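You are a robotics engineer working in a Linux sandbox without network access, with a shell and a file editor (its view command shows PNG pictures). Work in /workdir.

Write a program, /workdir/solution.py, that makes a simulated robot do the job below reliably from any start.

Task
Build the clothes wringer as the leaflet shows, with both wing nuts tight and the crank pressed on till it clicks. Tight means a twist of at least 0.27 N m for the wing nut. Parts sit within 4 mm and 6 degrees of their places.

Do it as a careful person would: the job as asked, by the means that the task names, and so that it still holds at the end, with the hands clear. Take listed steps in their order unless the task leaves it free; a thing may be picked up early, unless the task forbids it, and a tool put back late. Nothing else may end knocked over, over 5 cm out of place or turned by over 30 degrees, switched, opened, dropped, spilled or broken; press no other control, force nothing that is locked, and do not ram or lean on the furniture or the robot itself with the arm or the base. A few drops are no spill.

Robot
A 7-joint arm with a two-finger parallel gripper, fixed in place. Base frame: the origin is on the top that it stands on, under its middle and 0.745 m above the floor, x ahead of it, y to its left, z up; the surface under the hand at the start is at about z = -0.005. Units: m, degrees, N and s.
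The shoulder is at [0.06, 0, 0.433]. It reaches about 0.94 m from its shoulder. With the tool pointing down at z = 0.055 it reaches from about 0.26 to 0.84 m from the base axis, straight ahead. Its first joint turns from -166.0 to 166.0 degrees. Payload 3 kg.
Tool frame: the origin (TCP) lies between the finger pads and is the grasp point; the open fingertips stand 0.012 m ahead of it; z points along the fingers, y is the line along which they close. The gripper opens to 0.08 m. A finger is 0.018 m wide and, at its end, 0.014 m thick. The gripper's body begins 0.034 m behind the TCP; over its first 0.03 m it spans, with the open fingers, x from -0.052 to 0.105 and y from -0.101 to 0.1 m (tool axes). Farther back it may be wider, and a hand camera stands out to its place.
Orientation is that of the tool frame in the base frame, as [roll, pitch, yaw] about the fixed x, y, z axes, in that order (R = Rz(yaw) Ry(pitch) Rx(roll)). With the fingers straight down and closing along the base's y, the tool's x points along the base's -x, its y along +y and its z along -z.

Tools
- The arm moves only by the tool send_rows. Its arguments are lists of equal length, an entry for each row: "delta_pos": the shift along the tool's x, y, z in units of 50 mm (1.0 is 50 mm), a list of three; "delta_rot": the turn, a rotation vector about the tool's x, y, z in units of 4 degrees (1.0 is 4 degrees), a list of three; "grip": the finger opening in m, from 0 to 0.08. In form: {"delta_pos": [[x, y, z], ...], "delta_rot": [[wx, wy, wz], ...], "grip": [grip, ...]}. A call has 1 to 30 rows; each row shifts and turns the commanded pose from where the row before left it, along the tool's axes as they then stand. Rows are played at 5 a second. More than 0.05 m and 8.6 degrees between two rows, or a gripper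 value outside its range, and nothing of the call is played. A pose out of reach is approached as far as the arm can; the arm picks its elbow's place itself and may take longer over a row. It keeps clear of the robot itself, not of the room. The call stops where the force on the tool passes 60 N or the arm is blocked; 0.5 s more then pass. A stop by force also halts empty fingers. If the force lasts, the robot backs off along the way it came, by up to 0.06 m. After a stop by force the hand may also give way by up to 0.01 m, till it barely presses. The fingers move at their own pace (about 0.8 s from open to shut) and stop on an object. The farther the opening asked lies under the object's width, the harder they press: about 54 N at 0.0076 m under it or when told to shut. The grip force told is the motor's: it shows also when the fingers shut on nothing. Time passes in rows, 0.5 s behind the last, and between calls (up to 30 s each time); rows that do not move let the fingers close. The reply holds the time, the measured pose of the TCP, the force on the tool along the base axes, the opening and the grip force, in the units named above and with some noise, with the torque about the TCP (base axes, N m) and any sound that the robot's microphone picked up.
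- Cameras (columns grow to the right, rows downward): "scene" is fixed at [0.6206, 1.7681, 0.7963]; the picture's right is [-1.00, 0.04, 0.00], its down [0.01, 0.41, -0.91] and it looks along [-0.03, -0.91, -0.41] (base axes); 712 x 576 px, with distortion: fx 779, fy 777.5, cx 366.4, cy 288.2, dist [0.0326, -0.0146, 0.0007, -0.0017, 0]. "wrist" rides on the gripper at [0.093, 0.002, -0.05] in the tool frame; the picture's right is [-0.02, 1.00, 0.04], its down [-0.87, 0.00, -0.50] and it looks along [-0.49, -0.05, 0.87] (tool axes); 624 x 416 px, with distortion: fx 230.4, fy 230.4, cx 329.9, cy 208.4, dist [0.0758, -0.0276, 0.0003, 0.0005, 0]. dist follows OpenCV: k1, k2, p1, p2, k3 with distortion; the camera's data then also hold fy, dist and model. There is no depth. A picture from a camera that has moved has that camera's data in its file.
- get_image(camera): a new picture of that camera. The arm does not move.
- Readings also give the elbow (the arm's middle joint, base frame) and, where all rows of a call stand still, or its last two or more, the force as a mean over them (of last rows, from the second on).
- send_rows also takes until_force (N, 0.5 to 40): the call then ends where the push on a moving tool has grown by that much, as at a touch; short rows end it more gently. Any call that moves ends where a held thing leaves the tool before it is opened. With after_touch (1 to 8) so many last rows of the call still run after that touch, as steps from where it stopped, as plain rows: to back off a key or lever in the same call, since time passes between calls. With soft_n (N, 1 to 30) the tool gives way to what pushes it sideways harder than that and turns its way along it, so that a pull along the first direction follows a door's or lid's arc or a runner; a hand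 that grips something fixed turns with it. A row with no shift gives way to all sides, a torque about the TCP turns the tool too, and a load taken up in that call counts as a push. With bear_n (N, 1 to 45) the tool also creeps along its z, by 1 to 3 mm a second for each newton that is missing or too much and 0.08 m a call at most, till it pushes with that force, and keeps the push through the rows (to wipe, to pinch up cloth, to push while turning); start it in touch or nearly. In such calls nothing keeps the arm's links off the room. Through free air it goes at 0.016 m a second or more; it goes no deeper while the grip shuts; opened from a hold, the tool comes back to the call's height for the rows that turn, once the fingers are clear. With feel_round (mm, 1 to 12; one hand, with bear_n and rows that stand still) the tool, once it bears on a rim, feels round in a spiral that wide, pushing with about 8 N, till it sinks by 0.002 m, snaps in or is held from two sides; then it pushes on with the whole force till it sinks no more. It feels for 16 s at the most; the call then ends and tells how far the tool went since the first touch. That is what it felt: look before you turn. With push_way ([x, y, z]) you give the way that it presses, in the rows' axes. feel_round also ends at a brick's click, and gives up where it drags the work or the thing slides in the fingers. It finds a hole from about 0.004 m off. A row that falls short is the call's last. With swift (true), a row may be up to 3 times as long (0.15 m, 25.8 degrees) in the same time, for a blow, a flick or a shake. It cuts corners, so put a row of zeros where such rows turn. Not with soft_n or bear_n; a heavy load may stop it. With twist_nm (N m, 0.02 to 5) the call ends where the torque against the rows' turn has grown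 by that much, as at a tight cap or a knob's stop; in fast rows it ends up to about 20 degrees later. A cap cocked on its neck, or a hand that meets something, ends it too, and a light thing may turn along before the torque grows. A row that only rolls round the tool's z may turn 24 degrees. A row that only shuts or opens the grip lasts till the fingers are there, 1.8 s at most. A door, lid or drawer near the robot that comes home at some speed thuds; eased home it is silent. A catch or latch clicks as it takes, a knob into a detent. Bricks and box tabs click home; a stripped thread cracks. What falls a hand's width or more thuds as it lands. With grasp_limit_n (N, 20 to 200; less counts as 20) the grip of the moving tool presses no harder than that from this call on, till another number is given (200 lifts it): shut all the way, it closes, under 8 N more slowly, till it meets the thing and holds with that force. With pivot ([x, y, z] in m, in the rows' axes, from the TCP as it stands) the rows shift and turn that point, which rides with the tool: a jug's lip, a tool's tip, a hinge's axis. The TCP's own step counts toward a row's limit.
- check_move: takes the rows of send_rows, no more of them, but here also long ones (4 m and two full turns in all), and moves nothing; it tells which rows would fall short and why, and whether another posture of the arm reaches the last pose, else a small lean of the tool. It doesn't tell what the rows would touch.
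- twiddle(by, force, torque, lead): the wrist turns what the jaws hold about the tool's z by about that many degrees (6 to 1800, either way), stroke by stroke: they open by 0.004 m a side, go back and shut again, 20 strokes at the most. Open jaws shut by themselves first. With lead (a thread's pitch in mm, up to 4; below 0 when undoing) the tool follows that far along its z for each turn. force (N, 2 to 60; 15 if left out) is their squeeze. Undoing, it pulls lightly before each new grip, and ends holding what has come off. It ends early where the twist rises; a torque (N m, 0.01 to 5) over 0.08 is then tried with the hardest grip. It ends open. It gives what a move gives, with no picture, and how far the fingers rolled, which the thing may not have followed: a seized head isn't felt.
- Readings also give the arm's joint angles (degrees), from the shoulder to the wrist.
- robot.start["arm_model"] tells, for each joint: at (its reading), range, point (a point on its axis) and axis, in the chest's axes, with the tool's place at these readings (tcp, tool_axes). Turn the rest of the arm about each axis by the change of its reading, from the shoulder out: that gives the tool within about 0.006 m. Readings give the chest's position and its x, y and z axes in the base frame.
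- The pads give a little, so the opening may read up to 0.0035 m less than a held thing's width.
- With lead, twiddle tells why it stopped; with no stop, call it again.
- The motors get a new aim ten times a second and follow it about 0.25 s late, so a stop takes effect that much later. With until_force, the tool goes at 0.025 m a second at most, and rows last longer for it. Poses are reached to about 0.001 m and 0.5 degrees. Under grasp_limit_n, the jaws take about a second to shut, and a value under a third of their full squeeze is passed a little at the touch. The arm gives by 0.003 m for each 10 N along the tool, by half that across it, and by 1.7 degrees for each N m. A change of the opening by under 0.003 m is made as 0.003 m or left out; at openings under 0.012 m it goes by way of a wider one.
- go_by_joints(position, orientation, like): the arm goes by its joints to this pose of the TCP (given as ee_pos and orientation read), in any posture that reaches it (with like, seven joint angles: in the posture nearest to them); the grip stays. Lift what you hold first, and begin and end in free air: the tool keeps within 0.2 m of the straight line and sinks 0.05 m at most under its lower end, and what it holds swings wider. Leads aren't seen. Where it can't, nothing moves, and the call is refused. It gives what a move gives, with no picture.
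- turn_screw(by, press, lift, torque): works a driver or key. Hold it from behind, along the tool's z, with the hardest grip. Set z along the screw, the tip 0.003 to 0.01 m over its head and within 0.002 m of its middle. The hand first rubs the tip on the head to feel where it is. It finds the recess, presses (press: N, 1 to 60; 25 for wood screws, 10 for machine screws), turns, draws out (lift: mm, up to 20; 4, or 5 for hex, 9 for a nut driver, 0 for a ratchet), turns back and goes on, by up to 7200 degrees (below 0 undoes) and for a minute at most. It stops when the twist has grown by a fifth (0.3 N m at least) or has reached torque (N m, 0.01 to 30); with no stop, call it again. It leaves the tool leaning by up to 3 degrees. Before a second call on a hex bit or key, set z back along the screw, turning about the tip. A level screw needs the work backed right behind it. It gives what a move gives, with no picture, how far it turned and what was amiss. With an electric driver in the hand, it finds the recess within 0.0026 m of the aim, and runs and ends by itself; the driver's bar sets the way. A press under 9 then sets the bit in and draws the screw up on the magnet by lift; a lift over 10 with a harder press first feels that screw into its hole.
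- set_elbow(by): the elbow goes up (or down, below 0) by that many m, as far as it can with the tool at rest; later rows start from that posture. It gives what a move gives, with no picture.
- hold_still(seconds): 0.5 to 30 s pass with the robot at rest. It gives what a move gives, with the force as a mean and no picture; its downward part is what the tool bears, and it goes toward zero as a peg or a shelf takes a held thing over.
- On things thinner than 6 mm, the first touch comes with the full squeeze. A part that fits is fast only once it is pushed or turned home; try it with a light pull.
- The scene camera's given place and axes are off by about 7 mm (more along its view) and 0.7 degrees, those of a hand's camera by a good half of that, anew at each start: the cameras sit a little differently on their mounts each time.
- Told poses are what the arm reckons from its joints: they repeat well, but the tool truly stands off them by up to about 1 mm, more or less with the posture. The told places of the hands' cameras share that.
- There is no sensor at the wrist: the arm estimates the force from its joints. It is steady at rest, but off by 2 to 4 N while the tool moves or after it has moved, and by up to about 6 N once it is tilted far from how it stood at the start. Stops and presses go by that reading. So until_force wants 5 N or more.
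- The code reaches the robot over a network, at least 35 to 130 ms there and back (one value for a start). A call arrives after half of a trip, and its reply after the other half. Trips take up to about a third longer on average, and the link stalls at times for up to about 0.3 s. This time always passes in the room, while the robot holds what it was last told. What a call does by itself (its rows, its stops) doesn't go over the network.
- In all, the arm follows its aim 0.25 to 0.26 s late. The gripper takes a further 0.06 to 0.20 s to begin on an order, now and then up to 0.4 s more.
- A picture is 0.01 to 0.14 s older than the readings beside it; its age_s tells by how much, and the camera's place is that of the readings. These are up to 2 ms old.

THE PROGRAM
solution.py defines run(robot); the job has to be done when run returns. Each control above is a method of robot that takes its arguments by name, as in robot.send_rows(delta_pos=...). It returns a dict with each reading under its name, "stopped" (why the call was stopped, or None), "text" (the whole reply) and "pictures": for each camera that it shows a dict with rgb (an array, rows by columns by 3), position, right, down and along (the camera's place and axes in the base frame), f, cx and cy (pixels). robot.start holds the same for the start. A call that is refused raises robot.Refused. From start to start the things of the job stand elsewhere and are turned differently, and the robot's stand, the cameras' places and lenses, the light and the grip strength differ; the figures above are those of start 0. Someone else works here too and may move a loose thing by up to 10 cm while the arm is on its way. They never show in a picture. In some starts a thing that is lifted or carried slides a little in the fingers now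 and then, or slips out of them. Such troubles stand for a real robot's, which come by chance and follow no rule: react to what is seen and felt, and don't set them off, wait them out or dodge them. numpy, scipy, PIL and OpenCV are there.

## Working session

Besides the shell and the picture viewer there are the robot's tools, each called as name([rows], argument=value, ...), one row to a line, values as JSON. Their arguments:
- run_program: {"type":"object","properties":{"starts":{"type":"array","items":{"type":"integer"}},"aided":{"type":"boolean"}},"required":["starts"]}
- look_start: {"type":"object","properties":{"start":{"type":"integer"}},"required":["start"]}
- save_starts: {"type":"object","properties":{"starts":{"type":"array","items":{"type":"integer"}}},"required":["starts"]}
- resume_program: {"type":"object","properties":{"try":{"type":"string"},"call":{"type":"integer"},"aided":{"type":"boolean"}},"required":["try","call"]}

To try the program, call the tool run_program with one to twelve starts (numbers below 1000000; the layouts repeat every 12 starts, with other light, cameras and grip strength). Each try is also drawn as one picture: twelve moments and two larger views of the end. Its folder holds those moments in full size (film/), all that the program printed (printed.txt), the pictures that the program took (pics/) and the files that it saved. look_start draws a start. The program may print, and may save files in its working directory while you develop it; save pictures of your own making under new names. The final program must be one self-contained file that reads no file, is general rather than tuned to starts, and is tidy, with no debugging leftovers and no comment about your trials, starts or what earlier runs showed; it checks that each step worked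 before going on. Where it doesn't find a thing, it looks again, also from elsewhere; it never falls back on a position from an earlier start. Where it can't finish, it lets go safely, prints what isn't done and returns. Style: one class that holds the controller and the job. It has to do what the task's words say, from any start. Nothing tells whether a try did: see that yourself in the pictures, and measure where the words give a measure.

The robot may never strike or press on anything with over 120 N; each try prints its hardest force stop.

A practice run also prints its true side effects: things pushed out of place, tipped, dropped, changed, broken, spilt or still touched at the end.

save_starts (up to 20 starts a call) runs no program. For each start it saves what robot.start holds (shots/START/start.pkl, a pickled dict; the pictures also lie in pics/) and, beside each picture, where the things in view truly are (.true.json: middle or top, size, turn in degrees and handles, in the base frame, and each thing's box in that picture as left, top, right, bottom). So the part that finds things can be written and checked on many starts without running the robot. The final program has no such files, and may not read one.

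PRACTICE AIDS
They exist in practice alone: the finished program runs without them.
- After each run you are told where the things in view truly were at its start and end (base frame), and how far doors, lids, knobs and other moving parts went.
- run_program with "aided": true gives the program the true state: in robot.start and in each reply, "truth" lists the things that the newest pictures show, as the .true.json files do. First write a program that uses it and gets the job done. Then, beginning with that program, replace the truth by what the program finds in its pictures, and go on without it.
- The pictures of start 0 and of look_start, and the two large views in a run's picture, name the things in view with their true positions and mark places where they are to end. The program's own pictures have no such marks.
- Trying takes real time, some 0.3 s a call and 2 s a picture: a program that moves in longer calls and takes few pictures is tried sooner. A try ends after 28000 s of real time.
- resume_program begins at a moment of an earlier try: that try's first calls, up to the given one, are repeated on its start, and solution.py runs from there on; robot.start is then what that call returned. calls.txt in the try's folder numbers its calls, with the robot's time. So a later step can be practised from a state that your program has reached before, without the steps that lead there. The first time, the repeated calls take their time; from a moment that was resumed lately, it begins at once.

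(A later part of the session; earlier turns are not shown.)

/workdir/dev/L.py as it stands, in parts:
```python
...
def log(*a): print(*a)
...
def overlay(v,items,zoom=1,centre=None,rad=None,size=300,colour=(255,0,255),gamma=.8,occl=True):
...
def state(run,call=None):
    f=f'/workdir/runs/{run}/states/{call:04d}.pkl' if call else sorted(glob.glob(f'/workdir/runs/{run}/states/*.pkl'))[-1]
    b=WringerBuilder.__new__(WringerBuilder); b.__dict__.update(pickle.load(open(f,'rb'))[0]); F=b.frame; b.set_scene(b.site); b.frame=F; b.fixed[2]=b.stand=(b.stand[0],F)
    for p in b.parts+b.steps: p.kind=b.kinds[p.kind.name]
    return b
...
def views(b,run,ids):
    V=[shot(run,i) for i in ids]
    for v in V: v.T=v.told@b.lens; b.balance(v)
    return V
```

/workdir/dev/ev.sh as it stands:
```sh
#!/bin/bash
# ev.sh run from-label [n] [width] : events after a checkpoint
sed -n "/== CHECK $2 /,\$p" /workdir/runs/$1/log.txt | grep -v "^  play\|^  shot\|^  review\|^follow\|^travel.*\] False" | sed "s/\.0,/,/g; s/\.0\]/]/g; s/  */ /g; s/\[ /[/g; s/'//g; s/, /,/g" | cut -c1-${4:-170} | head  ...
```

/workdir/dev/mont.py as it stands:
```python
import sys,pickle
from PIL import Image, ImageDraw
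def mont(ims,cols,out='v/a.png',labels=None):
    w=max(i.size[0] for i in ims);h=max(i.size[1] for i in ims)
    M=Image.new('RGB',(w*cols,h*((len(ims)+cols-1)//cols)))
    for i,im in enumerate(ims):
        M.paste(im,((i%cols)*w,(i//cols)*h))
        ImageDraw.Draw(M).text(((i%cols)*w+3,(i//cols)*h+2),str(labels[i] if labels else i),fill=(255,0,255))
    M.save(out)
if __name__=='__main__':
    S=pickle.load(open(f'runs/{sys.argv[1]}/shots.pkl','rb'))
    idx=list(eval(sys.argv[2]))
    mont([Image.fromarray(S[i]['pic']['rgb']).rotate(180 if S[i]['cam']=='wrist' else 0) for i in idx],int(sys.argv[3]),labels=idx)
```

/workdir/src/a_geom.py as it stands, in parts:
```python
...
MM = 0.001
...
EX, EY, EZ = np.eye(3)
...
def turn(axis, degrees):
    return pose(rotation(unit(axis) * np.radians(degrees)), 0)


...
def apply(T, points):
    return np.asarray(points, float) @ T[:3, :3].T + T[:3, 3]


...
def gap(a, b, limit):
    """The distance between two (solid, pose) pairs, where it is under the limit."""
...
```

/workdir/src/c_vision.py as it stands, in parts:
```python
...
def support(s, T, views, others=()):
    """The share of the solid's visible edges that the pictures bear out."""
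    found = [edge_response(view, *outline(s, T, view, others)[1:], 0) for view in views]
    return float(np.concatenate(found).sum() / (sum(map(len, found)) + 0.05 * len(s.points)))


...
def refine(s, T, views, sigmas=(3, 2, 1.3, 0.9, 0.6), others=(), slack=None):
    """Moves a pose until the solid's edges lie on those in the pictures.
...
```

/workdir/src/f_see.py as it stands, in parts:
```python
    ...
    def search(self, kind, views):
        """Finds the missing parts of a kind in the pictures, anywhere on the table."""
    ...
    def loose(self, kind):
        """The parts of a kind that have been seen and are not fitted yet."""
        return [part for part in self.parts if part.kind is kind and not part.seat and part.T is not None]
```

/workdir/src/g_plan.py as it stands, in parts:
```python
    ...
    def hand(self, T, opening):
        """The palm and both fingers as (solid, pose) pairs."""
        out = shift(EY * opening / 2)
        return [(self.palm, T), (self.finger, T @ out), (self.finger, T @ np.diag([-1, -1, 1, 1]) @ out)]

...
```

```bash
cd /workdir && cat > /tmp/t.py <<'EOF'
import sys; sys.path.insert(0,'/workdir/dev')
from L import *
b=state('023_start0',213)
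for k in b.kinds.values():
    bad=[]
    for g in k.grasps:
        r=[min(gap(f,(k.solid,np.eye(4)),.003) for f in b.hand(g.G,g.width+m)[1:])/MM for m in (.006,.012)]
        if min(r)<.4: bad.append((g,r))
    print(k.name,len(k.grasps),len(bad))
    if k.name!='bar':
      for g,r in bad[:6]: print('   ',g.G[:3,3]/MM,g.G[:3,2],g.G[:3,1],round(g.width/MM,1),np.round(r,1))
EOF
python /tmp/t.py; bash dev/ev.sh 023_start9 14 50 190
```

```text
pan 35 0
top roller 64 0
bar 451 354
drive roller 61 0
shelf 75 0
fork 104 0
guide 56 0
nut 114 0
crank 164 0
block 160 0
washer 9 0
spring 73 0
== CHECK 14 call 617 real 1961 cpu 89 sim 1199.6
plan shelf moves 1 cost 12.5 at [158.9 -171.4 7.5] up [0. -0. 1.] l12 h357 > l36 h0 drop 21 w36 G[0. -2.3 13.5] 
inspect shelf merit 0.35 (0.74,0.06,0.0) moved [0.6 0.3 -0.2] 1.5 TRUE[-0.1 0.3 0.2] tilt 0
 wider 0.0
LOST shelf
SEEK shelf 4 [(np.float64(0.88),array([158.7,-171.5,7.3])),(np.float64(0.12),array([355.8,-203.8,-30. ]))]
plan shelf moves 1 cost 12.6 at [158.7 -171.5 7.3] up [0. -0. 1.] l14 h357 > l36 h0 drop 21 w36 G[0. -2.3 13.5] 
inspect shelf merit 0.49 (0.75,0.13,0.01) moved [0.3 0.5 0.1] 0.4 TRUE[0. 0.3 0.2] tilt 0
 wider 0.49
took shelf width 36.0 34.5 [0.2 -0.4 0.5] 47.2
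hold shelf 0.6 [0.3 0. 0.4] [-0.1 0. -0. ] 0.64 [0.7,0.72,0.7,0.59,0.73,0.59] TRUE[-0.1 -0.6 0.4] tilt 22 TRUE[-0.4 -0.3 0.1] tilt 22
left 3.1 of 7.0 [0. 0. 0.] TRUE[0.5 0.2 0.3] tilt 22
hold shelf 0.5 [0.3 0.1 0.3] [-0.1 -0.1 -0. ] 0.64 [0.71,0.71,0.71,0.57,0.72,0.57] TRUE[0.2 -0.3 0.6] tilt 22 TRUE[-0.1 -0.1 0.4] tilt 22
left 3.1 of 7.0 [-1. -0.6 -0. ] TRUE[0. -0.7 0.3] tilt 22
hold shelf 0.6 [0.3 0.1 0.1] [-0.1 0.3 -0. ] 0.63 [0.7,0.71,0.71,0.6,0.71,0.56] TRUE[0.2 -0.7 0.7] tilt 22 TRUE[-0.1 -0.6 0.6] tilt 22
left 3.3 of 7.0 [0.1 -1.2 -0. ] TRUE[0.4 -0.5 0.5] tilt 22
hold shelf 0.4 [0.3 0.1 0.1] [-0.1 0.1 -0.1] 0.66 [0.72,0.72,0.72,0.53,0.73,0.53] TRUE[0.3 -0.9 0.7] tilt 22 TRUE[0. -0.8 0.6] tilt 22
left 3.0 of 7.0 [1.1 -0.6 -0. ] TRUE[-0.1 -0.4 0.2] tilt 22
hold shelf 0.3 [0.3 0.1 0.1] [-0.1 0. -0. ] 0.65 [0.71,0.71,0.71,0.57,0.72,0.57] TRUE[0.1 -0.5 0.4] tilt 22 TRUE[-0.2 -0.4 0.4] tilt 22
left 3.0 of 7.0 [1. 0.6 0. ] TRUE[0.2 -0.4 0.2] tilt 22
hold shelf 0.4 [0.3 0.1 0.1] [-0.1 0.1 -0. ] 0.64 [0.7,0.7,0.7,0.51,0.71,0.51] TRUE[0.3 -0.5 0.3] tilt 22 TRUE[-0. -0.4 0.3] tilt 22
left 3.1 of 7.0 [-0.1 1.2 0. ] TRUE[-0.6 -0.1 0.2] tilt 21
hold shelf 0.4 [0.3 0.1 0.1] [-0.1 0.1 -0. ] 0.65 [0.71,0.71,0.71,0.53,0.53,0.71] TRUE[-0.5 -0.3 0.4] tilt 21 TRUE[-0.8 -0.3 0.4] tilt 21
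left 3.0 of 7.0 [-1.1 0.6 0. ] TRUE[-0.2 -0.4 0.2] tilt 21
hold shelf 0.3 [0.3 0. -0. ] [-0. -0. -0.] 0.68 [0.7,0.71,0.71,0.53,0.71,0.54] TRUE[-0.1 -0.6 0.3] tilt 21 TRUE[-0.4 -0.6 0.4] tilt 21
REPLAN True False False
hold shelf 0.6 [0.2 -0.1 0.2] [-0. -0.2 -0. ] 0.65 [0.7,0.71,0.71,0.55,0.71,0.68] TRUE[0.3 -0. 1. ] tilt 0 TRUE[0.1 -0. 0.8] tilt 0
left -0.0 of 0.0 [0. 0. 0.] TRUE[0.1 0.4 0.2] tilt 0
hold shelf 0.3 [0.2 -0.1 0.1] [-0. 0.1 -0. ] 0.66 [0.72,0.72,0.72,0.55,0.72,0.55] TRUE[0.4 -0. 0.5] tilt 0 TRUE[0.1 -0.1 0.4] tilt 0
plan shelf moves 1 cost 13.0 at [158.7 -172. 7.3] up [0. 0. 1.] l14 h177 > l36 h180 drop 21 w36 G[0. 2.3 13.5] 
inspect shelf merit 0.78 (0.71,0.3,0.01) moved [0. 0.1 -0. ] 0.3 TRUE[0. 0.2 0.1] tilt 0
took shelf width 36.0 34.5 [-0.3 0.2 -0.2] 47.2
hold shelf 0.4 [0. -0. 0.2] [0. 0.1 0.1] 0.65 [0.67,0.68,0.68,0.55,0.68,0.55] TRUE[0.2 -0.6 1.3] tilt 22 TRUE[0.2 -0.4 1.2] tilt 22
left 3.3 of 7.0 [0. 0. 0.] TRUE[0.5 -0.6 0.5] tilt 22
hold shelf 0.2 [-0.1 -0. 0.1] [-0.1 0. 0.1] 0.7 [0.71,0.71,0.71,0.59,0.71,0.59] TRUE[0.7 -0.5 0.7] tilt 22 TRUE[0.7 -0.4 0.6] tilt 22
left 3.3 of 7.0 [-1. -0.6 -0. ] TRUE[-0.1 -0.7 0.5] tilt 22
hold shelf 0.5 [-0. -0.1 0.2] [-0. 0.2 0.1] 0.68 [0.71,0.71,0.71,0.58,0.71,0.58] TRUE[-0.1 -0.5 0.9] tilt 22 TRUE[-0.1 -0.4 0.8] tilt 22
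left 3.0 of 7.0 [0.1 -1.2 -0. ] TRUE[0.1 0.2 0.2] tilt 22
hold shelf 0.4 [-0. -0. 0.1] [-0.1 0.1 0.1] 0.69 [0.71,0.71,0.71,0.59,0.71,0.59] TRUE[0.1 0.4 0.8] tilt 22 TRUE[0. 0.5 0.7] tilt 22
left 3.2 of 7.0 [1.1 -0.6 -0. ] TRUE[0. -0.4 0.4] tilt 22
hold shelf 0.9 [0. -0.1 0.1] [0.1 0.4 0. ] 0.64 [0.71,0.72,0.72,0.59,0.71,0.59] TRUE[0.1 -0.2 0.5] tilt 22 TRUE[0.1 -0.1 0.4] tilt 22
left 3.1 of 7.0 [1. 0.6 0. ] TRUE[0.2 -0.3 0.3] tilt 22
hold shelf 0.6 [-0. -0.1 0.1] [0. 0.3 0.1] 0.67 [0.71,0.71,0.71,0.59,0.71,0.59] TRUE[-0.2 -0.2 0.4] tilt 22 TRUE[-0.2 -0.1 0.4] tilt 22
left 3.0 of 7.0 [-0.1 1.2 0. ] TRUE[0.5 0.2 0.1] tilt 21
hold shelf 0.5 [0. -0.1 0. ] [-0. 0.2 0.1] 0.68 [0.7,0.71,0.71,0.59,0.71,0.58] TRUE[0.2 0.2 0.6] tilt 21 TRUE[0.2 0.3 0.6] tilt 21
left 2.1 of 7.0 [-1.1 0.6 0. ] TRUE[-0.1 -0.3 0.3] tilt 22
hold shelf 0.4 [-0. -0.1 0. ] [-0. 0.2 0.1] 0.68 [0.71,0.71,0.71,0.58,0.71,0.58] TRUE[-0. -0.3 0.5] tilt 22 TRUE[-0.1 -0.3 0.6] tilt 22
left 3.0 of 7.0 [-2. -1.3 -0. ] TRUE[-0. -0.3 0.2] tilt 22
hold shelf 0.3 [0. -0. -0.] [0. 0.2 0. ] 0.69 [0.71,0.71,0.71,0.71,0.58,0.58] TRUE[-0.2 -0.4 0.3] tilt 22 TRUE[-0.1 -0.4 0.3] tilt 22
left 5.8 of 7.0 [-0.9 -2.2 -0. ] TRUE[-0. -0.4 1. ] tilt 22
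```

```bash
cd /workdir; bash dev/ev.sh 023_start5 14 10 190; echo; sed -n '/== CHECK 14 /,/== CHECK 15/p' runs/023_start5/log.txt | grep "  play" | tail -8 | cut -c1-150; echo; for k in 9 2; do sed -n '/== CHECK 14 /,/== CHECK 15/p' runs/023_start$k/log.txt | grep -E "^left|^plan|^seen|SLID|FRAME" | sed 's/^left \([-0-9.]*\) of \([0-9.]*\).*tilt \(.*\)/\1(\3)/; s/^plan.* up .*\] l\(.*\)/\n\1/' | tr '\n' ' ' | cut -c1-1500; echo; done
```

```text
== CHECK 14 call 528 real 1834 cpu 86 sim 1040.9
plan shelf moves 1 cost 13.2 at [159.2 -185.3 7.4] up [-0. -0. 1.] l13 h15 > l34 h0 drop 21 w35 G[-19.7 -2.3 13.4] 
inspect shelf merit 0.84 (0.69,0.62,0.03) moved [0.2 -0.1 -0.3] 0.8 TRUE[0.6 -0.2 0.9] tilt 0
took shelf width 34.8 33.1 [-0.2 -0.3 0.3] 50.0
hold shelf 0.5 [0.1 -0. -0.4] [-0.2 0. -0.1] 0.65 [0.67,0.67,0.67,0.67,0.62,0.49] TRUE[0.1 -0. 0.5] tilt 20 TRUE[0. -0.3 0.7] tilt 20
left 2.0 of 6.0 [0. 0. 0.] TRUE[0.5 -0.1 0.8] tilt 20
hold shelf 0.6 [0.1 0. -0.4] [-0.3 0. -0.1] 0.67 [0.7,0.7,0.7,0.69,0.65,0.53] TRUE[0.4 -0.1 0.5] tilt 20 TRUE[0.3 -0.3 0.8] tilt 20
seen shelf 1 [0.72,0.72,0.63] [-0.5 -0.5 -0.7] 0.5 merit 0.22 seat TRUE[0.7 -0.5 0.1] tilt 0
== CHECK 15 call 548 real 1875 cpu 88 sim 1073.2
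plan guide moves 1 cost 6.6 at [290.2 75.7 -0.4] up [-0. -0. 1.] l31 h277 > l31 h270 drop 0 w21 G[3.9 0. 20.2] 

  play 11  at [-20.2 -79.9 148.3] err [-0.5 -0.8 -1.3] 0.26 [-0.4, -1.2, 0.0] open 0.0331 q [16.0, 48.0, -5.0, 87.0, -11.0, 76.0, -111.0] 
  play 13 {'until_force': 10} at [-19.4 -58.4 116.3] err [-0.7 -0.3 -1.2] 0.46 [0.1, -2.3, 1.2] open 0.0331 q [16.0, 48.0, -5.0, 92.0, -12.0, 71.0, -1
  play 3  at [-19.5 -58.4 109.9] err [-0.9  0.  -0.7] 0.48 [0.2, -1.6, 2.3] open 0.0331 q [16.0, 49.0, -5.0, 92.0, -12.0, 70.0, -110.0] 
  play 3  at [-20.  -58.4 104.9] err [-0.8 -0.1 -1.2] 0.17 [-1.4, -0.8, 1.4] open 0.0331 q [17.0, 50.0, -6.0, 91.0, -11.0, 70.0, -110.0] 
  play 6 {'until_force': 7} at [-19.9 -58.   98.6] err [-1.1 -0.4  1. ] 0.41 [-1.5, -1.8, 3.8] open 0.0331 q [17.0, 51.0, -6.0, 91.0, -11.0, 70.0, -11
  play 2 {'until_force': 9} at [-19.9 -58.   98.4] err [-0.3 -0.3  2. ] 0.42 [-3.5, -2.6, 8.6] open 0.0331 q [17.0, 51.0, -6.0, 91.0, -11.0, 70.0, -11
  play 2  at [-19.8 -58.1  98.3] err [-0.3 -0.2  1.9] 0.37 [-0.5, -1.5, 2.5] open 0.0391 q [17.0, 51.0, -6.0, 91.0, -11.0, 70.0, -110.0] 
  play 9  at [-19.9 -78.  123. ] err [-0.3 -0.2 -0.5] 0.44 [-1.4, -2.5, 1.1] open 0.0391 q [17.0, 50.0, -6.0, 87.0, -11.0, 74.0, -110.0] 

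 12 h357 > l36 h0 drop 21 w36 G[ 0.  -2.3 13.5]   14 h357 > l36 h0 drop 21 w36 G[ 0.  -2.3 13.5]  3.1(22) 3.1(22) 3.3(22) 3.0(22) 3.0(22) 3.1(21) 3.0(21) -0.0(0)  14 h177 > l36 h180 drop 21 w36 G[ 0.   2.3 13.5]  3.3(22) 3.3(22) 3.0(22) 3.2(22) 3.1(22) 3.0(21) 2.1(22) 3.0(22) 5.8(22) 5.9(22) 6.7(22) 6.7(22) 2.6(21) 9.6(22) 2.5(21) 2.3(21) 2.1(21) -0.5(1)  14 h357 > l36 h0 drop 21 w36 G[-20.4  -2.3  13.5]  2.8(22) 3.0(21) 3.0(22) 2.9(21) 2.9(21) 2.8(21) 2.7(21) 6.4(21) 6.0(21) 6.3(21) 2.6(21) 2.6(21) 2.4(20) 2.4(20) 4.3(20) 2.3(20) 1.9(19) seen shelf 1 [0.66, 0.66, 0.54] [-0.7 -0.  -0.3] 0.7 merit 0.2 seat TRUE[ 0.4 -0.2  0.5] tilt 0 

 12 h180 > l36 h180 drop 21 w36 G[20.2  2.3 13.5]  3.2(22) 3.3(22) 5.2(22) 3.0(22) 3.1(22) 2.8(21) 2.9(21) -0.0(1)  14 h359 > l36 h0 drop 21 w36 G[-20.2  -2.3  13.5]  2.8(22) 2.8(22) 2.7(22) 2.7(21) 2.5(21) 2.5(21) 2.5(21) 5.9(21) 5.7(21) 2.4(21) 2.9(21) 7.3(21) SLID 3.0(21) 3.0(21) 3.0(21) 3.0(21) 2.8(21) 2.9(21) 2.9(21) 6.3(21) 6.3(21) 6.8(21) 2.7(21) 2.6(20) 9.8(19) 9.9(19) 9.4(19) 8.9(19) 7.8(19) 0.6(3)  8 h360 > l39 h177 drop 21 w35 G[-18.9   0.   13.7]  4.7(38) 5.2(38) 4.6(38) 4.5(38) 4.4(38) 4.8(38) 4.7(39) 5.5(39) 4.8(38) 4.9(38) 4.2(38) 4.2(38) 9.8(38) 4.1(38) 9.3(38) 10.0(38) 7.5(38) -1.1(0)  8 h179 > l39 h357 drop 21 w35 G[18.9  0.  13.7]  4.3(38) 4.5(38) 4.4(38) 4.3(38) 4.4(38) 10.6(38) 4.3(38) 5.0(38) 5.0(38) 5.2(38) 4.5(38) 4.2(38) 10.8(38) 3.9(37) 3.9(38) 7.1(37) 4.5(38) -0.7(0)  14 h179 > l54 h180 drop 21 w36 G[20.2  2.3 13.5]  4.6(40) 5.0(40) 4.6(40) 4.4(40) 4.4(40) 4.5(40) 4.8(40) 4.9(40) 4.9(40) 4.8(40) 4.9(40) 4.2(40) 10.2(40) 9.2(40) 9.7(40) 6.4(40) 4.4(40) SLID 3.5(24) 5.2(24) 5.8(24) 3.5(24) 3.5(23) 3.4(24) 3.4(24) 6.1(24) 6.2(24) 6.2(24) 7.3(24) 3.3(24) 3.4(24) 3.1(24) 10.7(24) 7.9(24) 6.7(24)  14 h359 > l54 h0 drop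 21 w36 G[-20.2  -2.3  13.5]  4.5(40) 5.0(41) 4.9(40) 4.5(40) 4.3(40) 4.4(40) 4.6(40) 4.5(40) 4.7(40) 4.7(40) 6.6(40) 4.0(40) 10.2(40) 4.3(40) SLID 4.3(40) 4.9(40) 4.9(40) 4.4(40) 4.4(39) 4.5(39) 4.3(40) 4.9(40) 5.0(40) 4.6(40) 4.7(40) 7.2(40) 9.5(39) 11.3(40) 3.9(39) 4.4(39) 4.6(39) -0.7(1) FRAME MOVED  14 h359 > l36 h0 drop 21 w36 G[-20.2 
```

```bash
cd /workdir && for k in 5 9 2; do echo "-- $k"; sed -n '/== CHECK 12 /,/== CHECK 14/p' runs/023_start$k/log.txt | grep -E "^stroke|^snug|^TIGHT|^seen nut" | sed 's/^stroke \([0-9]*\) \([TF]\)[a-z]* \([-0-9.]*\) \([-0-9.]*\) .*/s\1\2 \3 \4;/; s/^snug \([-0-9.]*\) \([-0-9.]*\) .*/(\1,\2)/; s/^seen nut.*/|/' | tr '\n' ' ' | cut -c1-2300; echo; done
```

```text
-- 5
| s0T 4.8 -0.47; s1T 4.1 -0.02; s2T 4.4 -0.14; s3T 3.0 -0.61; s4T 2.9 -0.08; s5T 2.4 -0.2; s6T 1.2 -0.37; s7T 0.0 -0.2; s8T -0.1 -0.43; s9T -0.5 -0.08; s10T -0.4 -0.25; s11F 0.2 -0.24; (0.18,0.3) (0.18,0.33) (0.29,0.37) (0.35,0.49) (0.35,0.56) (0.24,0.6) (0.47,0.57) (0.35,0.75) (0.35,0.85) (0.47,0.87) (0.47,0.75) (0.47,0.73) (0.53,0.77) | TIGHT True -0.4104 | s0T 5.5 -0.3; s1T 4.5 -0.19; s2T 4.0 -0.13; s3T 3.9 -0.43; s4T 2.4 -0.25; s5T 2.0 -0.01; s6T 1.2 -0.25; s7T 0.6 -0.43; s8T -0.3 -0.07; s9T -0.4 -0.19; s10T -0.4 -0.37; s11F 0.0 -0.24; (-0.12,0.29) (-0.06,0.3) (-0.06,0.3) (0.0,0.16) (-0.06,0.25) (-0.06,0.09) (0.06,0.23) (-0.06,0.19) (0.0,0.15) (0.06,0.23) (0.06,0.34) (0.0,0.19) (0.18,0.29) (0.0,0.44) (0.18,0.4) (0.12,0.36) (0.18,0.51) (0.18,0.54) (0.24,0.51) (0.24,0.45) (0.29,0.6) (0.24,0.59) (0.24,0.61) (0.35,0.53) s12F 0.0 -0.24; (0.0,0.65) (0.18,0.84) (0.24,1.0) (0.29,0.92) (0.47,1.04) (0.29,1.04) (0.47,1.02) (0.47,0.97) (0.47,1.0) (0.47,1.03) | TIGHT True 0.1469 

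-- 9
| s0T 6.1 -0.48; s1T 5.4 -0.15; s2T 4.9 -0.09; s3T 4.6 -0.44; s4T 3.3 -0.26; s5T 2.7 -0.09; s6T 1.9 -0.15; s7T 0.7 -0.44; s8T 0.8 -0.27; s9T 0.0 -0.15; s10T -0.4 0.09; s11T -0.6 -0.5; s12T -0.7 -0.26; s13F 0.1 -0.24; (0.24,0.35) (0.18,0.19) (0.24,0.3) (0.18,0.3) (0.24,0.48) (0.29,0.54) (0.29,0.56) (0.35,0.71) (0.35,0.71) (0.47,0.47) (0.53,0.52) (0.41,0.67) (0.59,0.78) (0.47,0.58) (0.47,0.76) (0.47,0.74) | TIGHT True 0.2332 | s0T 6.1 -0.31; s1T 6.3 -0.19; s2T 5.6 -0.48; s3T 4.8 -0.01; s4T 3.9 -0.25; s5T 3.2 -0.37; s6T 2.2 -0.25; s7T 1.6 -0.25; s8T 0.2 -0.13; s9T 0.3 -0.54; s10T -0.8 -0.31; s11T -0.4 -0.07; s12T -0.5 -0.19; s13F -0.6 -0.24; (0.18,0.48) (0.18,0.3) (0.18,0.52) (0.18,0.39) (0.24,0.53) (0.29,0.56) (0.35,0.45) (0.41,0.59) (0.35,0.44) (0.35,0.72) (0.41,0.66) (0.47,0.58) (0.41,0.76) (0.41,0.7) (0.65,0.7) (0.59,0.65) (0.59,0.9) (0.65,0.73) | TIGHT True -0.1219 

-- 2
| s0T 6.4 -0.36; s1T 6.0 -0.32; s2T 5.5 -0.2; s3T 4.5 -0.08; s4T 3.1 -0.26; s5T 3.6 -0.26; s6T 1.6 -0.38; s7T 0.7 -0.02; s8T 0.9 -0.32; s9T 0.1 -0.38; s10T -0.1 -0.02; s11T -0.5 -0.38; s12T -0.3 -0.55; s13F -0.1 -0.24; (0.12,0.23) (0.06,0.38) (0.06,0.34) (0.06,0.45) (0.12,0.4) (0.18,0.53) (0.24,0.5) (0.24,0.45) (0.24,0.49) (0.29,0.46) (0.29,0.61) (0.41,0.58) (0.35,0.52) (0.29,0.54) (0.35,0.76) (0.41,0.6) (0.47,0.74) (0.47,0.7) (0.59,0.85) (0.59,0.75) | TIGHT True -0.2271 | s0T 6.9 -0.31; s1T 5.9 -0.37; s2T 5.4 -0.26; s3T 4.6 -0.08; s4T 3.8 -0.31; s5T 3.1 -0.26; s6T 2.3 -0.02; s7T 1.9 -0.37; s8T 1.3 -0.08; s9T -0.2 -0.2; s10T 0.1 -0.43; s11T -0.4 -0.26; s12T -0.6 -0.02; s13F -0.1 -0.24; (0.06,0.25) (0.0,0.27) (0.0,0.55) (-0.06,0.6) (-0.0,0.47) (0.06,0.48) (0.06,0.31) (0.12,0.37) (0.24,0.45) (0.24,0.53) (0.24,0.58) (0.29,0.49) (0.35,0.59) (0.29,0.56) (0.24,0.58) (0.41,0.84) (0.41,0.76) (0.41,0.67)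 (0.47,0.65) (0.53,0.7) (0.53,0.79) (0.53,0.7) | TIGHT True -0.9744 
```

```bash
cd /workdir && for k in 5 9 2; do echo "-- $k"; sed -n '/== CHECK 12 /,/== CHECK 14/p' runs/023_start$k/log.txt | grep -E "^stroke|^TIGHT" | sed 's/^stroke \([0-9]*\) \([TF]\)[a-z]* \([-0-9.]*\) \([-0-9.]*\) \[[-0-9.]*, [-0-9.]*, \([-0-9.]*\)\] \[\([-0-9.]*\), \([-0-9.]*\), \([-0-9.]*\)\].*/\5(\8)/' | tr '\n' ' '; echo; done; sed -n '/== CHECK 13 /,/== CHECK 14/p' runs/023_start5/log.txt | grep -A12 "^stroke 9 " | cut -c1-190;  sed -n '/== CHECK 12 /,/== CHECK 15/p' runs/023_start5/log.txt | grep "^follow"
```

```text
-- 5
0.27(1.2) 0.08(1.2) 0.03(2.5) -0.04(2.1) 0.06(0.9) 0.11(2.5) 0.18(0.8) 0.0(0.9) 0.11(1.9) -0.02(1.7) 0.09(1.8) 0.0(1.7) TIGHT True -0.4104 0.12(3.0) -0.09(0.2) -0.09(2.0) -0.02(-0.5) 0.03(0.8) 0.2(1.3) -0.08(0.2) 0.21(1.0) 0.17(1.6) -0.07(0.8) -0.04(2.1) 0.02(0.6) 0.33(0.4) TIGHT True 0.1469 
-- 9
0.19(1.7) 0.15(1.2) 0.03(1.3) 0.06(0.5) -0.19(1.0) 0.15(1.3) 0.13(1.3) -0.09(0.1) -0.08(-0.4) -0.01(1.9) -0.04(0.8) 0.01(0.5) 0.05(0.9) 0.01(1.7) TIGHT True 0.2332 0.09(1.4) 0.02(0.7) 0.07(0.2) 0.03(1.2) 0.02(2.0) 0.23(2.3) 0.05(1.2) -0.16(1.2) 0.1(0.9) 0.06(0.5) 0.11(0.6) 0.22(0.9) 0.4(0.3) 0.05(-0.1) TIGHT True -0.1219 
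-- 2
0.02(-0.1) 0.01(3.7) -0.02(3.4) -0.01(2.3) -0.03(0.0) -0.06(2.5) 0.11(0.7) 0.0(1.1) 0.06(3.1) -0.01(-0.7) 0.06(0.5) 0.11(0.2) 0.07(1.6) 0.03(-0.1) TIGHT True -0.2271 0.12(-0.7) 0.03(1.2) 0.03(2.7) 0.06(-0.6) -0.05(-0.4) 0.0(0.7) 0.05(-0.1) -0.16(3.4) 0.15(-0.4) 0.1(1.2) 0.02(0.8) 0.11(-1.6) 0.26(0.9) 0.11(0.8) TIGHT True -0.9744 
stroke 9 True -0.4 -0.19 [0.01, -0.02, -0.07] [-0.7, -1.3, 0.8] 21.9 0.0138
  play 2  at [-101.2   21.   165.5] err [-0.1  0.   0.6] 0.14 [-0.3, -1.5, 0.7] open 0.0449 q [32.0, 33.0, -35.0, 123.0, 34.0, 34.0, 22.0] 
  play 8  at [-102.1   20.2  165.8] err [ 0.6 -0.1  0.5] 0.25 [-1.2, -1.7, 2.4] open 0.0449 q [-2.0, 27.0, -2.0, 124.0, 2.0, 29.0, -136.0] 
  play 2  at [-101.    20.6  165.5] err [0.3 0.4 0.7] 0.22 [0.1, -1.1, 1.5] open 0.0449 q [-2.0, 27.0, -2.0, 125.0, 2.0, 28.0, -136.0] 
  play 2 {'grasp_limit_n': 200} at [-101.1   21.   165.4] err [0.  0.1 0.6] 0.28 [-1.9, -2.6, 1.5] open 0.0138 q [-2.0, 27.0, -2.0, 125.0, 2.0, 28.0, -136.0] 
  play 30 {'twist_nm': 0.45} at [-101.6   21.4  164.9] err [ 0.  -0.5  0.1] 0.3 [0.3, -1.6, 2.1] open 0.0138 q [32.0, 33.0, -34.0, 123.0, 34.0, 33.0, 22.0] 
stroke 10 True -0.4 -0.37 [-0.31, -0.01, -0.04] [0.3, -1.6, 2.1] 21.9 0.0138
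  play 2  at [-100.9   21.5  165. ] err [-0.5  0.4  0.1] 0.1 [-1.0, -1.7, 2.1] open 0.0449 q [32.0, 33.0, -34.0, 123.0, 34.0, 33.0, 22.0] 
  play 8  at [-101.4   19.8  165.6] err [0.6 0.7 0.3] 0.73 [1.3, -0.1, 0.2] open 0.0449 q [-3.0, 27.0, -2.0, 124.0, 2.0, 29.0, -137.0] 
  play 2  at [-101.2   21.1  165.7] err [0.  0.8 0.7] 0.22 [0.1, 0.3, 0.7] open 0.0449 q [-2.0, 27.0, -2.0, 125.0, 2.0, 28.0, -135.0] 
  play 2 {'grasp_limit_n': 200} at [-101.2   21.2  165.5] err [-0.1  0.7  0.5] 0.32 [0.0, 0.1, 0.6] open 0.0138 q [-2.0, 27.0, -2.0, 125.0, 2.0, 28.0, -135.0] 
  play 30 {'twist_nm': 0.45} at [-101.2   21.2  165.3] err [-0.1  0.7  0.3] 85.28 [-0.2, -1.5, 0.6] open 0.0131 q [16.0, 29.0, -20.0, 124.0, 19.0, 30.0, -53.0] stopped in row 17: the torque 
stroke 11 False 0.0 -0.24 [0.13, 0.06, 0.02] [-0.2, -1.5, 0.6] -52.8 0.0131
follow 1 0.39 0.41 [-0.4  0.4 -0. ] 0.05
follow 1 0.42 0.44 [-0.6  0.1  0. ] 0.12
follow 1 0.34 0.36 [-0.1  0.8  0. ] 0.12
follow 1 0.4 0.4 [ 0.1 -0.2  0. ] 0.46
follow 1 0.39 0.41 [ 0.2 -0.2  0. ] 0.21
```

```bash
cd /workdir && for k in 5 9 2; do echo "-- $k"; bash dev/ev.sh 023_start$k 12 400 175 | sed '/CHECK 14/,$d' | grep -v "^stroke\|^snug\|wider\|^left -\?0.* of 0.0\|^seen" | sed 's/^hold nut \([0-9.]*\) \(\[[^]]*\]\) \(\[[^]]*\]\) \([0-9.]*\).*/hold \1 \4/; s/^inspect nut merit \([0-9.]*\) ([^)]*)/insp \1/; s/^plan nut moves/\nplan/; s/took nut width/took/; s/np.float64//g' | tr '\n' '~' | sed 's/~~/\n/g; s/~/; /g'; echo; done
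```

```text
-- 5
== CHECK 12 call 251 real 698 cpu 75 sim 490.8
plan 1 cost 6.1 at [362.9 -232.8 -10. ] up [-0. -0. 1.] l0 h261 > l0 h270 drop 0 w37 G[0. 0. 20.7] ; insp 0.62 moved [-0.6 -0.4 0. ] 0.8 ; took 37.1 35.9 [-0.6 0.4 -0.1] 50.1; hold 0.5 0.47; left -0.0 of 7.1 [0. 0. 0.] ; TIGHT True -0.4104; == CHECK 13 call 345 real 1145 cpu 76 sim 682.1
plan 3 cost 29.6 at [225.9 -258.2 -2.1] up [0. 1. -0.] l2 h242 > l18 h340 drop 0 w20 G[-7.7 6.2 10.1] ; insp 0.61 moved [0.1 -0.2 -0.4] 0.3 ; took 20.4 14.7 [0.6 0.4 0.1] 50.0; TAKE FAILED
plan 3 cost 30.8 at [225.7 -258.2 -2.5] up [0. 1. -0.] l1 h62 > l18 h274 drop 0 w20 G[7.7 6.2 10.1] ; insp 0.1 moved [1.7 -2.4 -0.3] 17.9 
plan 3 cost 30.1 at [213.8 -253.4 -2.8] up [-0.3 0.9 0. ] l20 h125 > l20 h250 drop 0 w36 G[-2.6 8.5 13.2] ; insp 0.64 moved [0.1 -0.1 0. ] 0.4 ; took 36.2 34.5 [0.6 0.4 -0.6] 49.8; hold 2.2 0.48
plan 2 cost 16.4 at [279.2 -49.5 6.8] up [0.3 -0.9 0. ] l45 h249 > l28 h6 drop 0 w36 G[2.7 -8.9 19.6] ; LOST guide; insp 0.67 moved [0. 0.4 -0.1] 0.6 ; SEEK guide 4 [((0.95),array([278.8,-192.5,-0.6]))]
plan 2 cost 15.7 at [279.5 -49.8 6.7] up [0.3 -0.9 0. ] l45 h250 > l28 h66 drop 0 w36 G[2.7 -8.9 19.6] ; insp 0.64 moved [-0.1 0. 0. ] 0.1 ; took 36.2 34.5 [0.7 0. -0.6] 49.9; hold 1.4 0.52
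plan 1 cost 5.6 at [295.4 -118.2 -0.5] up [0. 0. 1.] l0 h322 > l0 h360 drop 0 w15 G[0. 0. 13.9] ; insp 0.59 moved [0. 0.2 -0.1] 0.2 ; took 14.7 14.0 [0.2 -0.2 -0.2] 50.3; hold 0.1 0.42; left 0.0 of 7.1 [0. 0. 0.] ; TIGHT True 0.1469; 
-- 9
== CHECK 12 call 299 real 828 cpu 74 sim 583.2
plan 2 cost 16.0 at [272.9 -103.9 6.9] up [0.3 0.9 -0. ] l45 h305 > l28 h108 drop 0 w38 G[2.6 8.6 20.2] ; insp 0.82 moved [0.5 0.1 0. ] 0.2 ; took 37.5 36.1 [0.5 0.1 -1. ] 46.2; hold 0.6 0.52
plan 1 cost 5.2 at [326.5 -142.8 -0.5] up [0. 0. 1.] l0 h33 > l0 h360 drop 0 w15 G[0. 0. 14.2] ; insp 0.78 moved [0.6 0.1 -0.2] 1.7 ; took 15.2 14.5 [0.1 -0.2 -0.3] 46.9; hold 1.5 0.39; left 1.2 of 7.3 [0. 0. 0.] ; TIGHT True 0.2332; == CHECK 13 call 426 real 1378 cpu 77 sim 833.1
plan 2 cost 22.3 at [330. -54.3 7. ] up [0.3 -0.9 -0. ] l20 h284 > l53 h316 drop 0 w38 G[2.5 -8.3 13.8] ; insp 0.77 moved [0. -0.1 -0. ] 1.2 ; took 37.5 35.7 [-0.5 -0.3 -0.6] 46.9; DROPPED nut 0.0117 0.0357; SEEK nut 4 [((0.7),array([335. ,-50.2,-0.7])),((0.23),array([606.1,8.3,-8.8]))]
plan 1 cost 5.8 at [335. -50.2 -0.7] up [-0. -0. 1.] l0 h18 > l0 h360 drop 0 w15 G[0. 0. 14.2] ; insp 0.8 moved [0.2 0.3 0. ] 0.7 ; took 15.2 14.5 [-0.1 -0.3 -0.7] 47.2; SOUND 454 [heard: thud]; DROPPED nut 0.0 0.0145; SEEK nut 4 [((0.63),array([203.4,-28.8,-0.6])),((0.26),array([204.5,188.8,20.8]))]
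plan 1 cost 9.4 at [203.4 -28.8 -0.6] up [0. 0. 1.] l8 h158 > l8 h180 drop 0 w15 G[0.8 0. 14.1] ; insp 0.72 moved [0.3 0. -0. ] 0.0 ; took 15.2 14.5 [0.3 -0.2 -0.5] 47.5; DROPPED nut 0.0 0.0145; SEEK nut 4 [((0.68),array([204.1,-29.4,-0.6])),((0.27),array([204.2,192.6,12.5])),((0.19),array([-11.9,-74.1,15.4]))]; EXAMINE nut 3 0.68
plan 1 cost 3.3 at [203.7 -29.2 -0.6] up [0. -0. 1.] l0 h318 > l0 h318 drop 0 w15 G[0. -0. 13.9] PINCH; insp 0.74 moved [0.1 0.2 -0. ] 0.0 ; took 15.2 13.8 [0.3 -0.4 -0.2] 47.3
plan 1 cost 5.3 at [326.5 -142.8 -0.7] up [0. -0. 1.] l0 h339 > l0 h360 drop 0 w15 G[0. 0. 14.2] ; insp 0.72 moved [-0.7 1.2 -0. ] 0.6 ; took 15.2 14.5 [-0.1 0.4 -0.9] 46.6; hold 1.7 0.36; left 1.3 of 7.3 [0. 0. 0.] ; TIGHT True -0.1219; 
-- 2
== CHECK 12 call 350 real 939 cpu 83 sim 648.9
plan 2 cost 18.8 at [230.3 42.8 7. ] up [0.3 -0.9 -0. ] l45 h1 > l28 h102 drop 0 w37 G[2.6 -8.7 20. ] ; insp 0.88 moved [0.3 -0.3 -0. ] 0.9 ; took 37.2 36.1 [0.5 -0.2 -0. ] 40.5; hold 1.3 0.59
plan 1 cost 6.1 at [323.3 -121.2 -0.5] up [0. 0. 1.] l0 h357 > l0 h0 drop 0 w15 G[0. 0. 14.1] ; insp 0.79 moved [1.3 0.6 -0. ] 2.3 ; took 15.1 14.4 [-0.3 -0.8 -0. ] 40.7; hold 1.4 0.46; left 1.5 of 7.3 [0. 0. 0.] ; TIGHT True -0.2271; == CHECK 13 call 488 real 1464 cpu 87 sim 902.7
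plan 3 cost 29.8 at [265.5 -180.6 7. ] up [-0.3 0.9 -0. ] l14 h290 > l14 h225 drop 0 w21 G[-12.3 4.8 10.4] ; insp 0.9 moved [0.1 -0.4 0. ] 0.3 ; took 20.9 16.3 [-0.3 -0.6 -0.5] 40.8; TAKE FAILED
plan 3 cost 30.4 at [265.1 -180.5 7. ] up [0.3 -0.9 -0. ] l14 h110 > l14 h45 drop 0 w21 G[12.3 -4.8 10.4] ; insp 0.75 moved [-5.7 2.8 -0. ] 25.3 
plan 3 cost 29.8 at [270.5 -177.2 7. ] up [0.3 -0.9 0. ] l2 h84 > l2 h45 drop 0 w21 G[9.6 -3.9 10.4] ; insp 0.79 moved [-0.1 -0.1 0.1] 0.2 ; took 20.9 15.6 [0.3 -0.1 0.5] 41.2; TAKE FAILED
plan 3 cost 29.8 at [270.5 -177.1 7. ] up [0.3 -0.9 -0. ] l2 h264 > l2 h225 drop 0 w21 G[9.6 -3.9 10.4] ; insp 0.14 moved [2.2 5. -0. ] 9.2 
plan 2 cost 17.7 at [267.5 -174.1 7. ] up [-0.3 0.9 0. ] l45 h331 > l28 h72 drop 0 w37 G[-2.6 8.7 20. ] ; insp 0.86 moved [0.4 0.2 0. ] 0.1 ; took 37.2 35.7 [0.2 0.2 -0.4] 41.2; DROPPED nut 0.0129 0.0357; SEEK nut 4 [((0.73),array([255.9,-174.1,2.7]))]; EXAMINE nut 3 0.77
plan 1 cost 0.7 at [255.6 -173.9 2.9] up [-0.3 0.4 0.9] l0 h357 > l0 h177 drop 0 w19 G[-1.2 2.9 12.8] PINCH; insp 0.74 moved [0. 0. 0.1] 0.8 ; took 19.2 13.7 [0.7 -0.1 -0.1] 40.8; left -1.0 of 0.0 [0. 0. 0.] 
plan 2 cost 13.5 at [-17. -186.2 3.4] up [0.3 -0.4 0.9] l11 h294 > l38 h194 drop 0 w37 G[2.5 -8.3 21.8] ; insp 0.81 moved [-2.4 -2.6 -3.9] 34.7 
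plan 1 cost 5.2 at [-17.9 -182.8 -0.5] up [0. 0. 1.] l0 h201 > l0 h0 drop 0 w15 G[0. 0. 14.1] ; insp 0.78 moved [-0.2 0.3 0. ] 0.3 ; took 15.1 14.4 [0.3 0.4 -0. ] 41.0; hold 1.4 0.41; left 1.3 of 7.3 [0. 0. 0.] ; TIGHT True -0.9744; 
```

```bash
cd /workdir && sed -n '/== CHECK 13 /,$p' runs/023_start5/log.txt | grep "  shot" | head -4; cat > /tmp/t.py <<'EOF'
import sys; sys.path.insert(0,'/workdir/dev')
from L import *
import re
run='023_start5'; b=state(run,345)
t=open(f'runs/{run}/log.txt').read(); n=int(re.search(r'shot (\d+)',t[t.index('== CHECK 13 '):]).group(1))
V=views(b,run,[n,n+1]); p=b.loose(b.kinds['nut'])[0]; s=p.kind.solid; ims=[]
for a in (-18,-9,0,9,18):
    T=refine(s,p.T@turn(EZ,a),V,(2,1.3,.9,.6),[],(np.eye(3),(3,3,1,.1,.1,5))); print(a,round(support(s,T,V),2),T[2,:3])
for v in V:
    c=apply(p.T,s.middle); ims+=[overlay(v,[],centre=c,rad=.028,size=260),overlay(v,[(s,p.T)],centre=c,rad=.028,size=260)]
mont(ims,4) if mont.__code__.co_argcount>1 else mont(ims)
EOF
python /tmp/t.py; cat dev/mont.py
```

```text
  shot 70 call 348 real 1150 cpu 77 sim 688.7
  shot 71 call 356 real 1165 cpu 79 sim 705.3
  shot 72 call 358 real 1167 cpu 79 sim 706.9
  shot 73 call 360 real 1172 cpu 80 sim 711.9
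-18 0.25 [ 0.31 -0.95 -0.02]
-9 0.28 [ 0.15 -0.99 -0.02]
0 0.32 [-0.   -1.   -0.02]
9 0.28 [-0.16 -0.99 -0.02]
18 0.24 [-0.31 -0.95 -0.02]
import sys,pickle
from PIL import Image, ImageDraw
def mont(ims,cols,out='v/a.png',labels=None):
    w=max(i.size[0] for i in ims);h=max(i.size[1] for i in ims)
    M=Image.new('RGB',(w*cols,h*((len(ims)+cols-1)//cols)))
    for i,im in enumerate(ims):
        M.paste(im,((i%cols)*w,(i//cols)*h))
        ImageDraw.Draw(M).text(((i%cols)*w+3,(i//cols)*h+2),str(labels[i] if labels else i),fill=(255,0,255))
    M.save(out)
if __name__=='__main__':
    S=pickle.load(open(f'runs/{sys.argv[1]}/shots.pkl','rb'))
    idx=list(eval(sys.argv[2]))
    mont([Image.fromarray(S[i]['pic']['rgb']).rotate(180 if S[i]['cam']=='wrist' else 0) for i in idx],int(sys.argv[3]),labels=idx)
```

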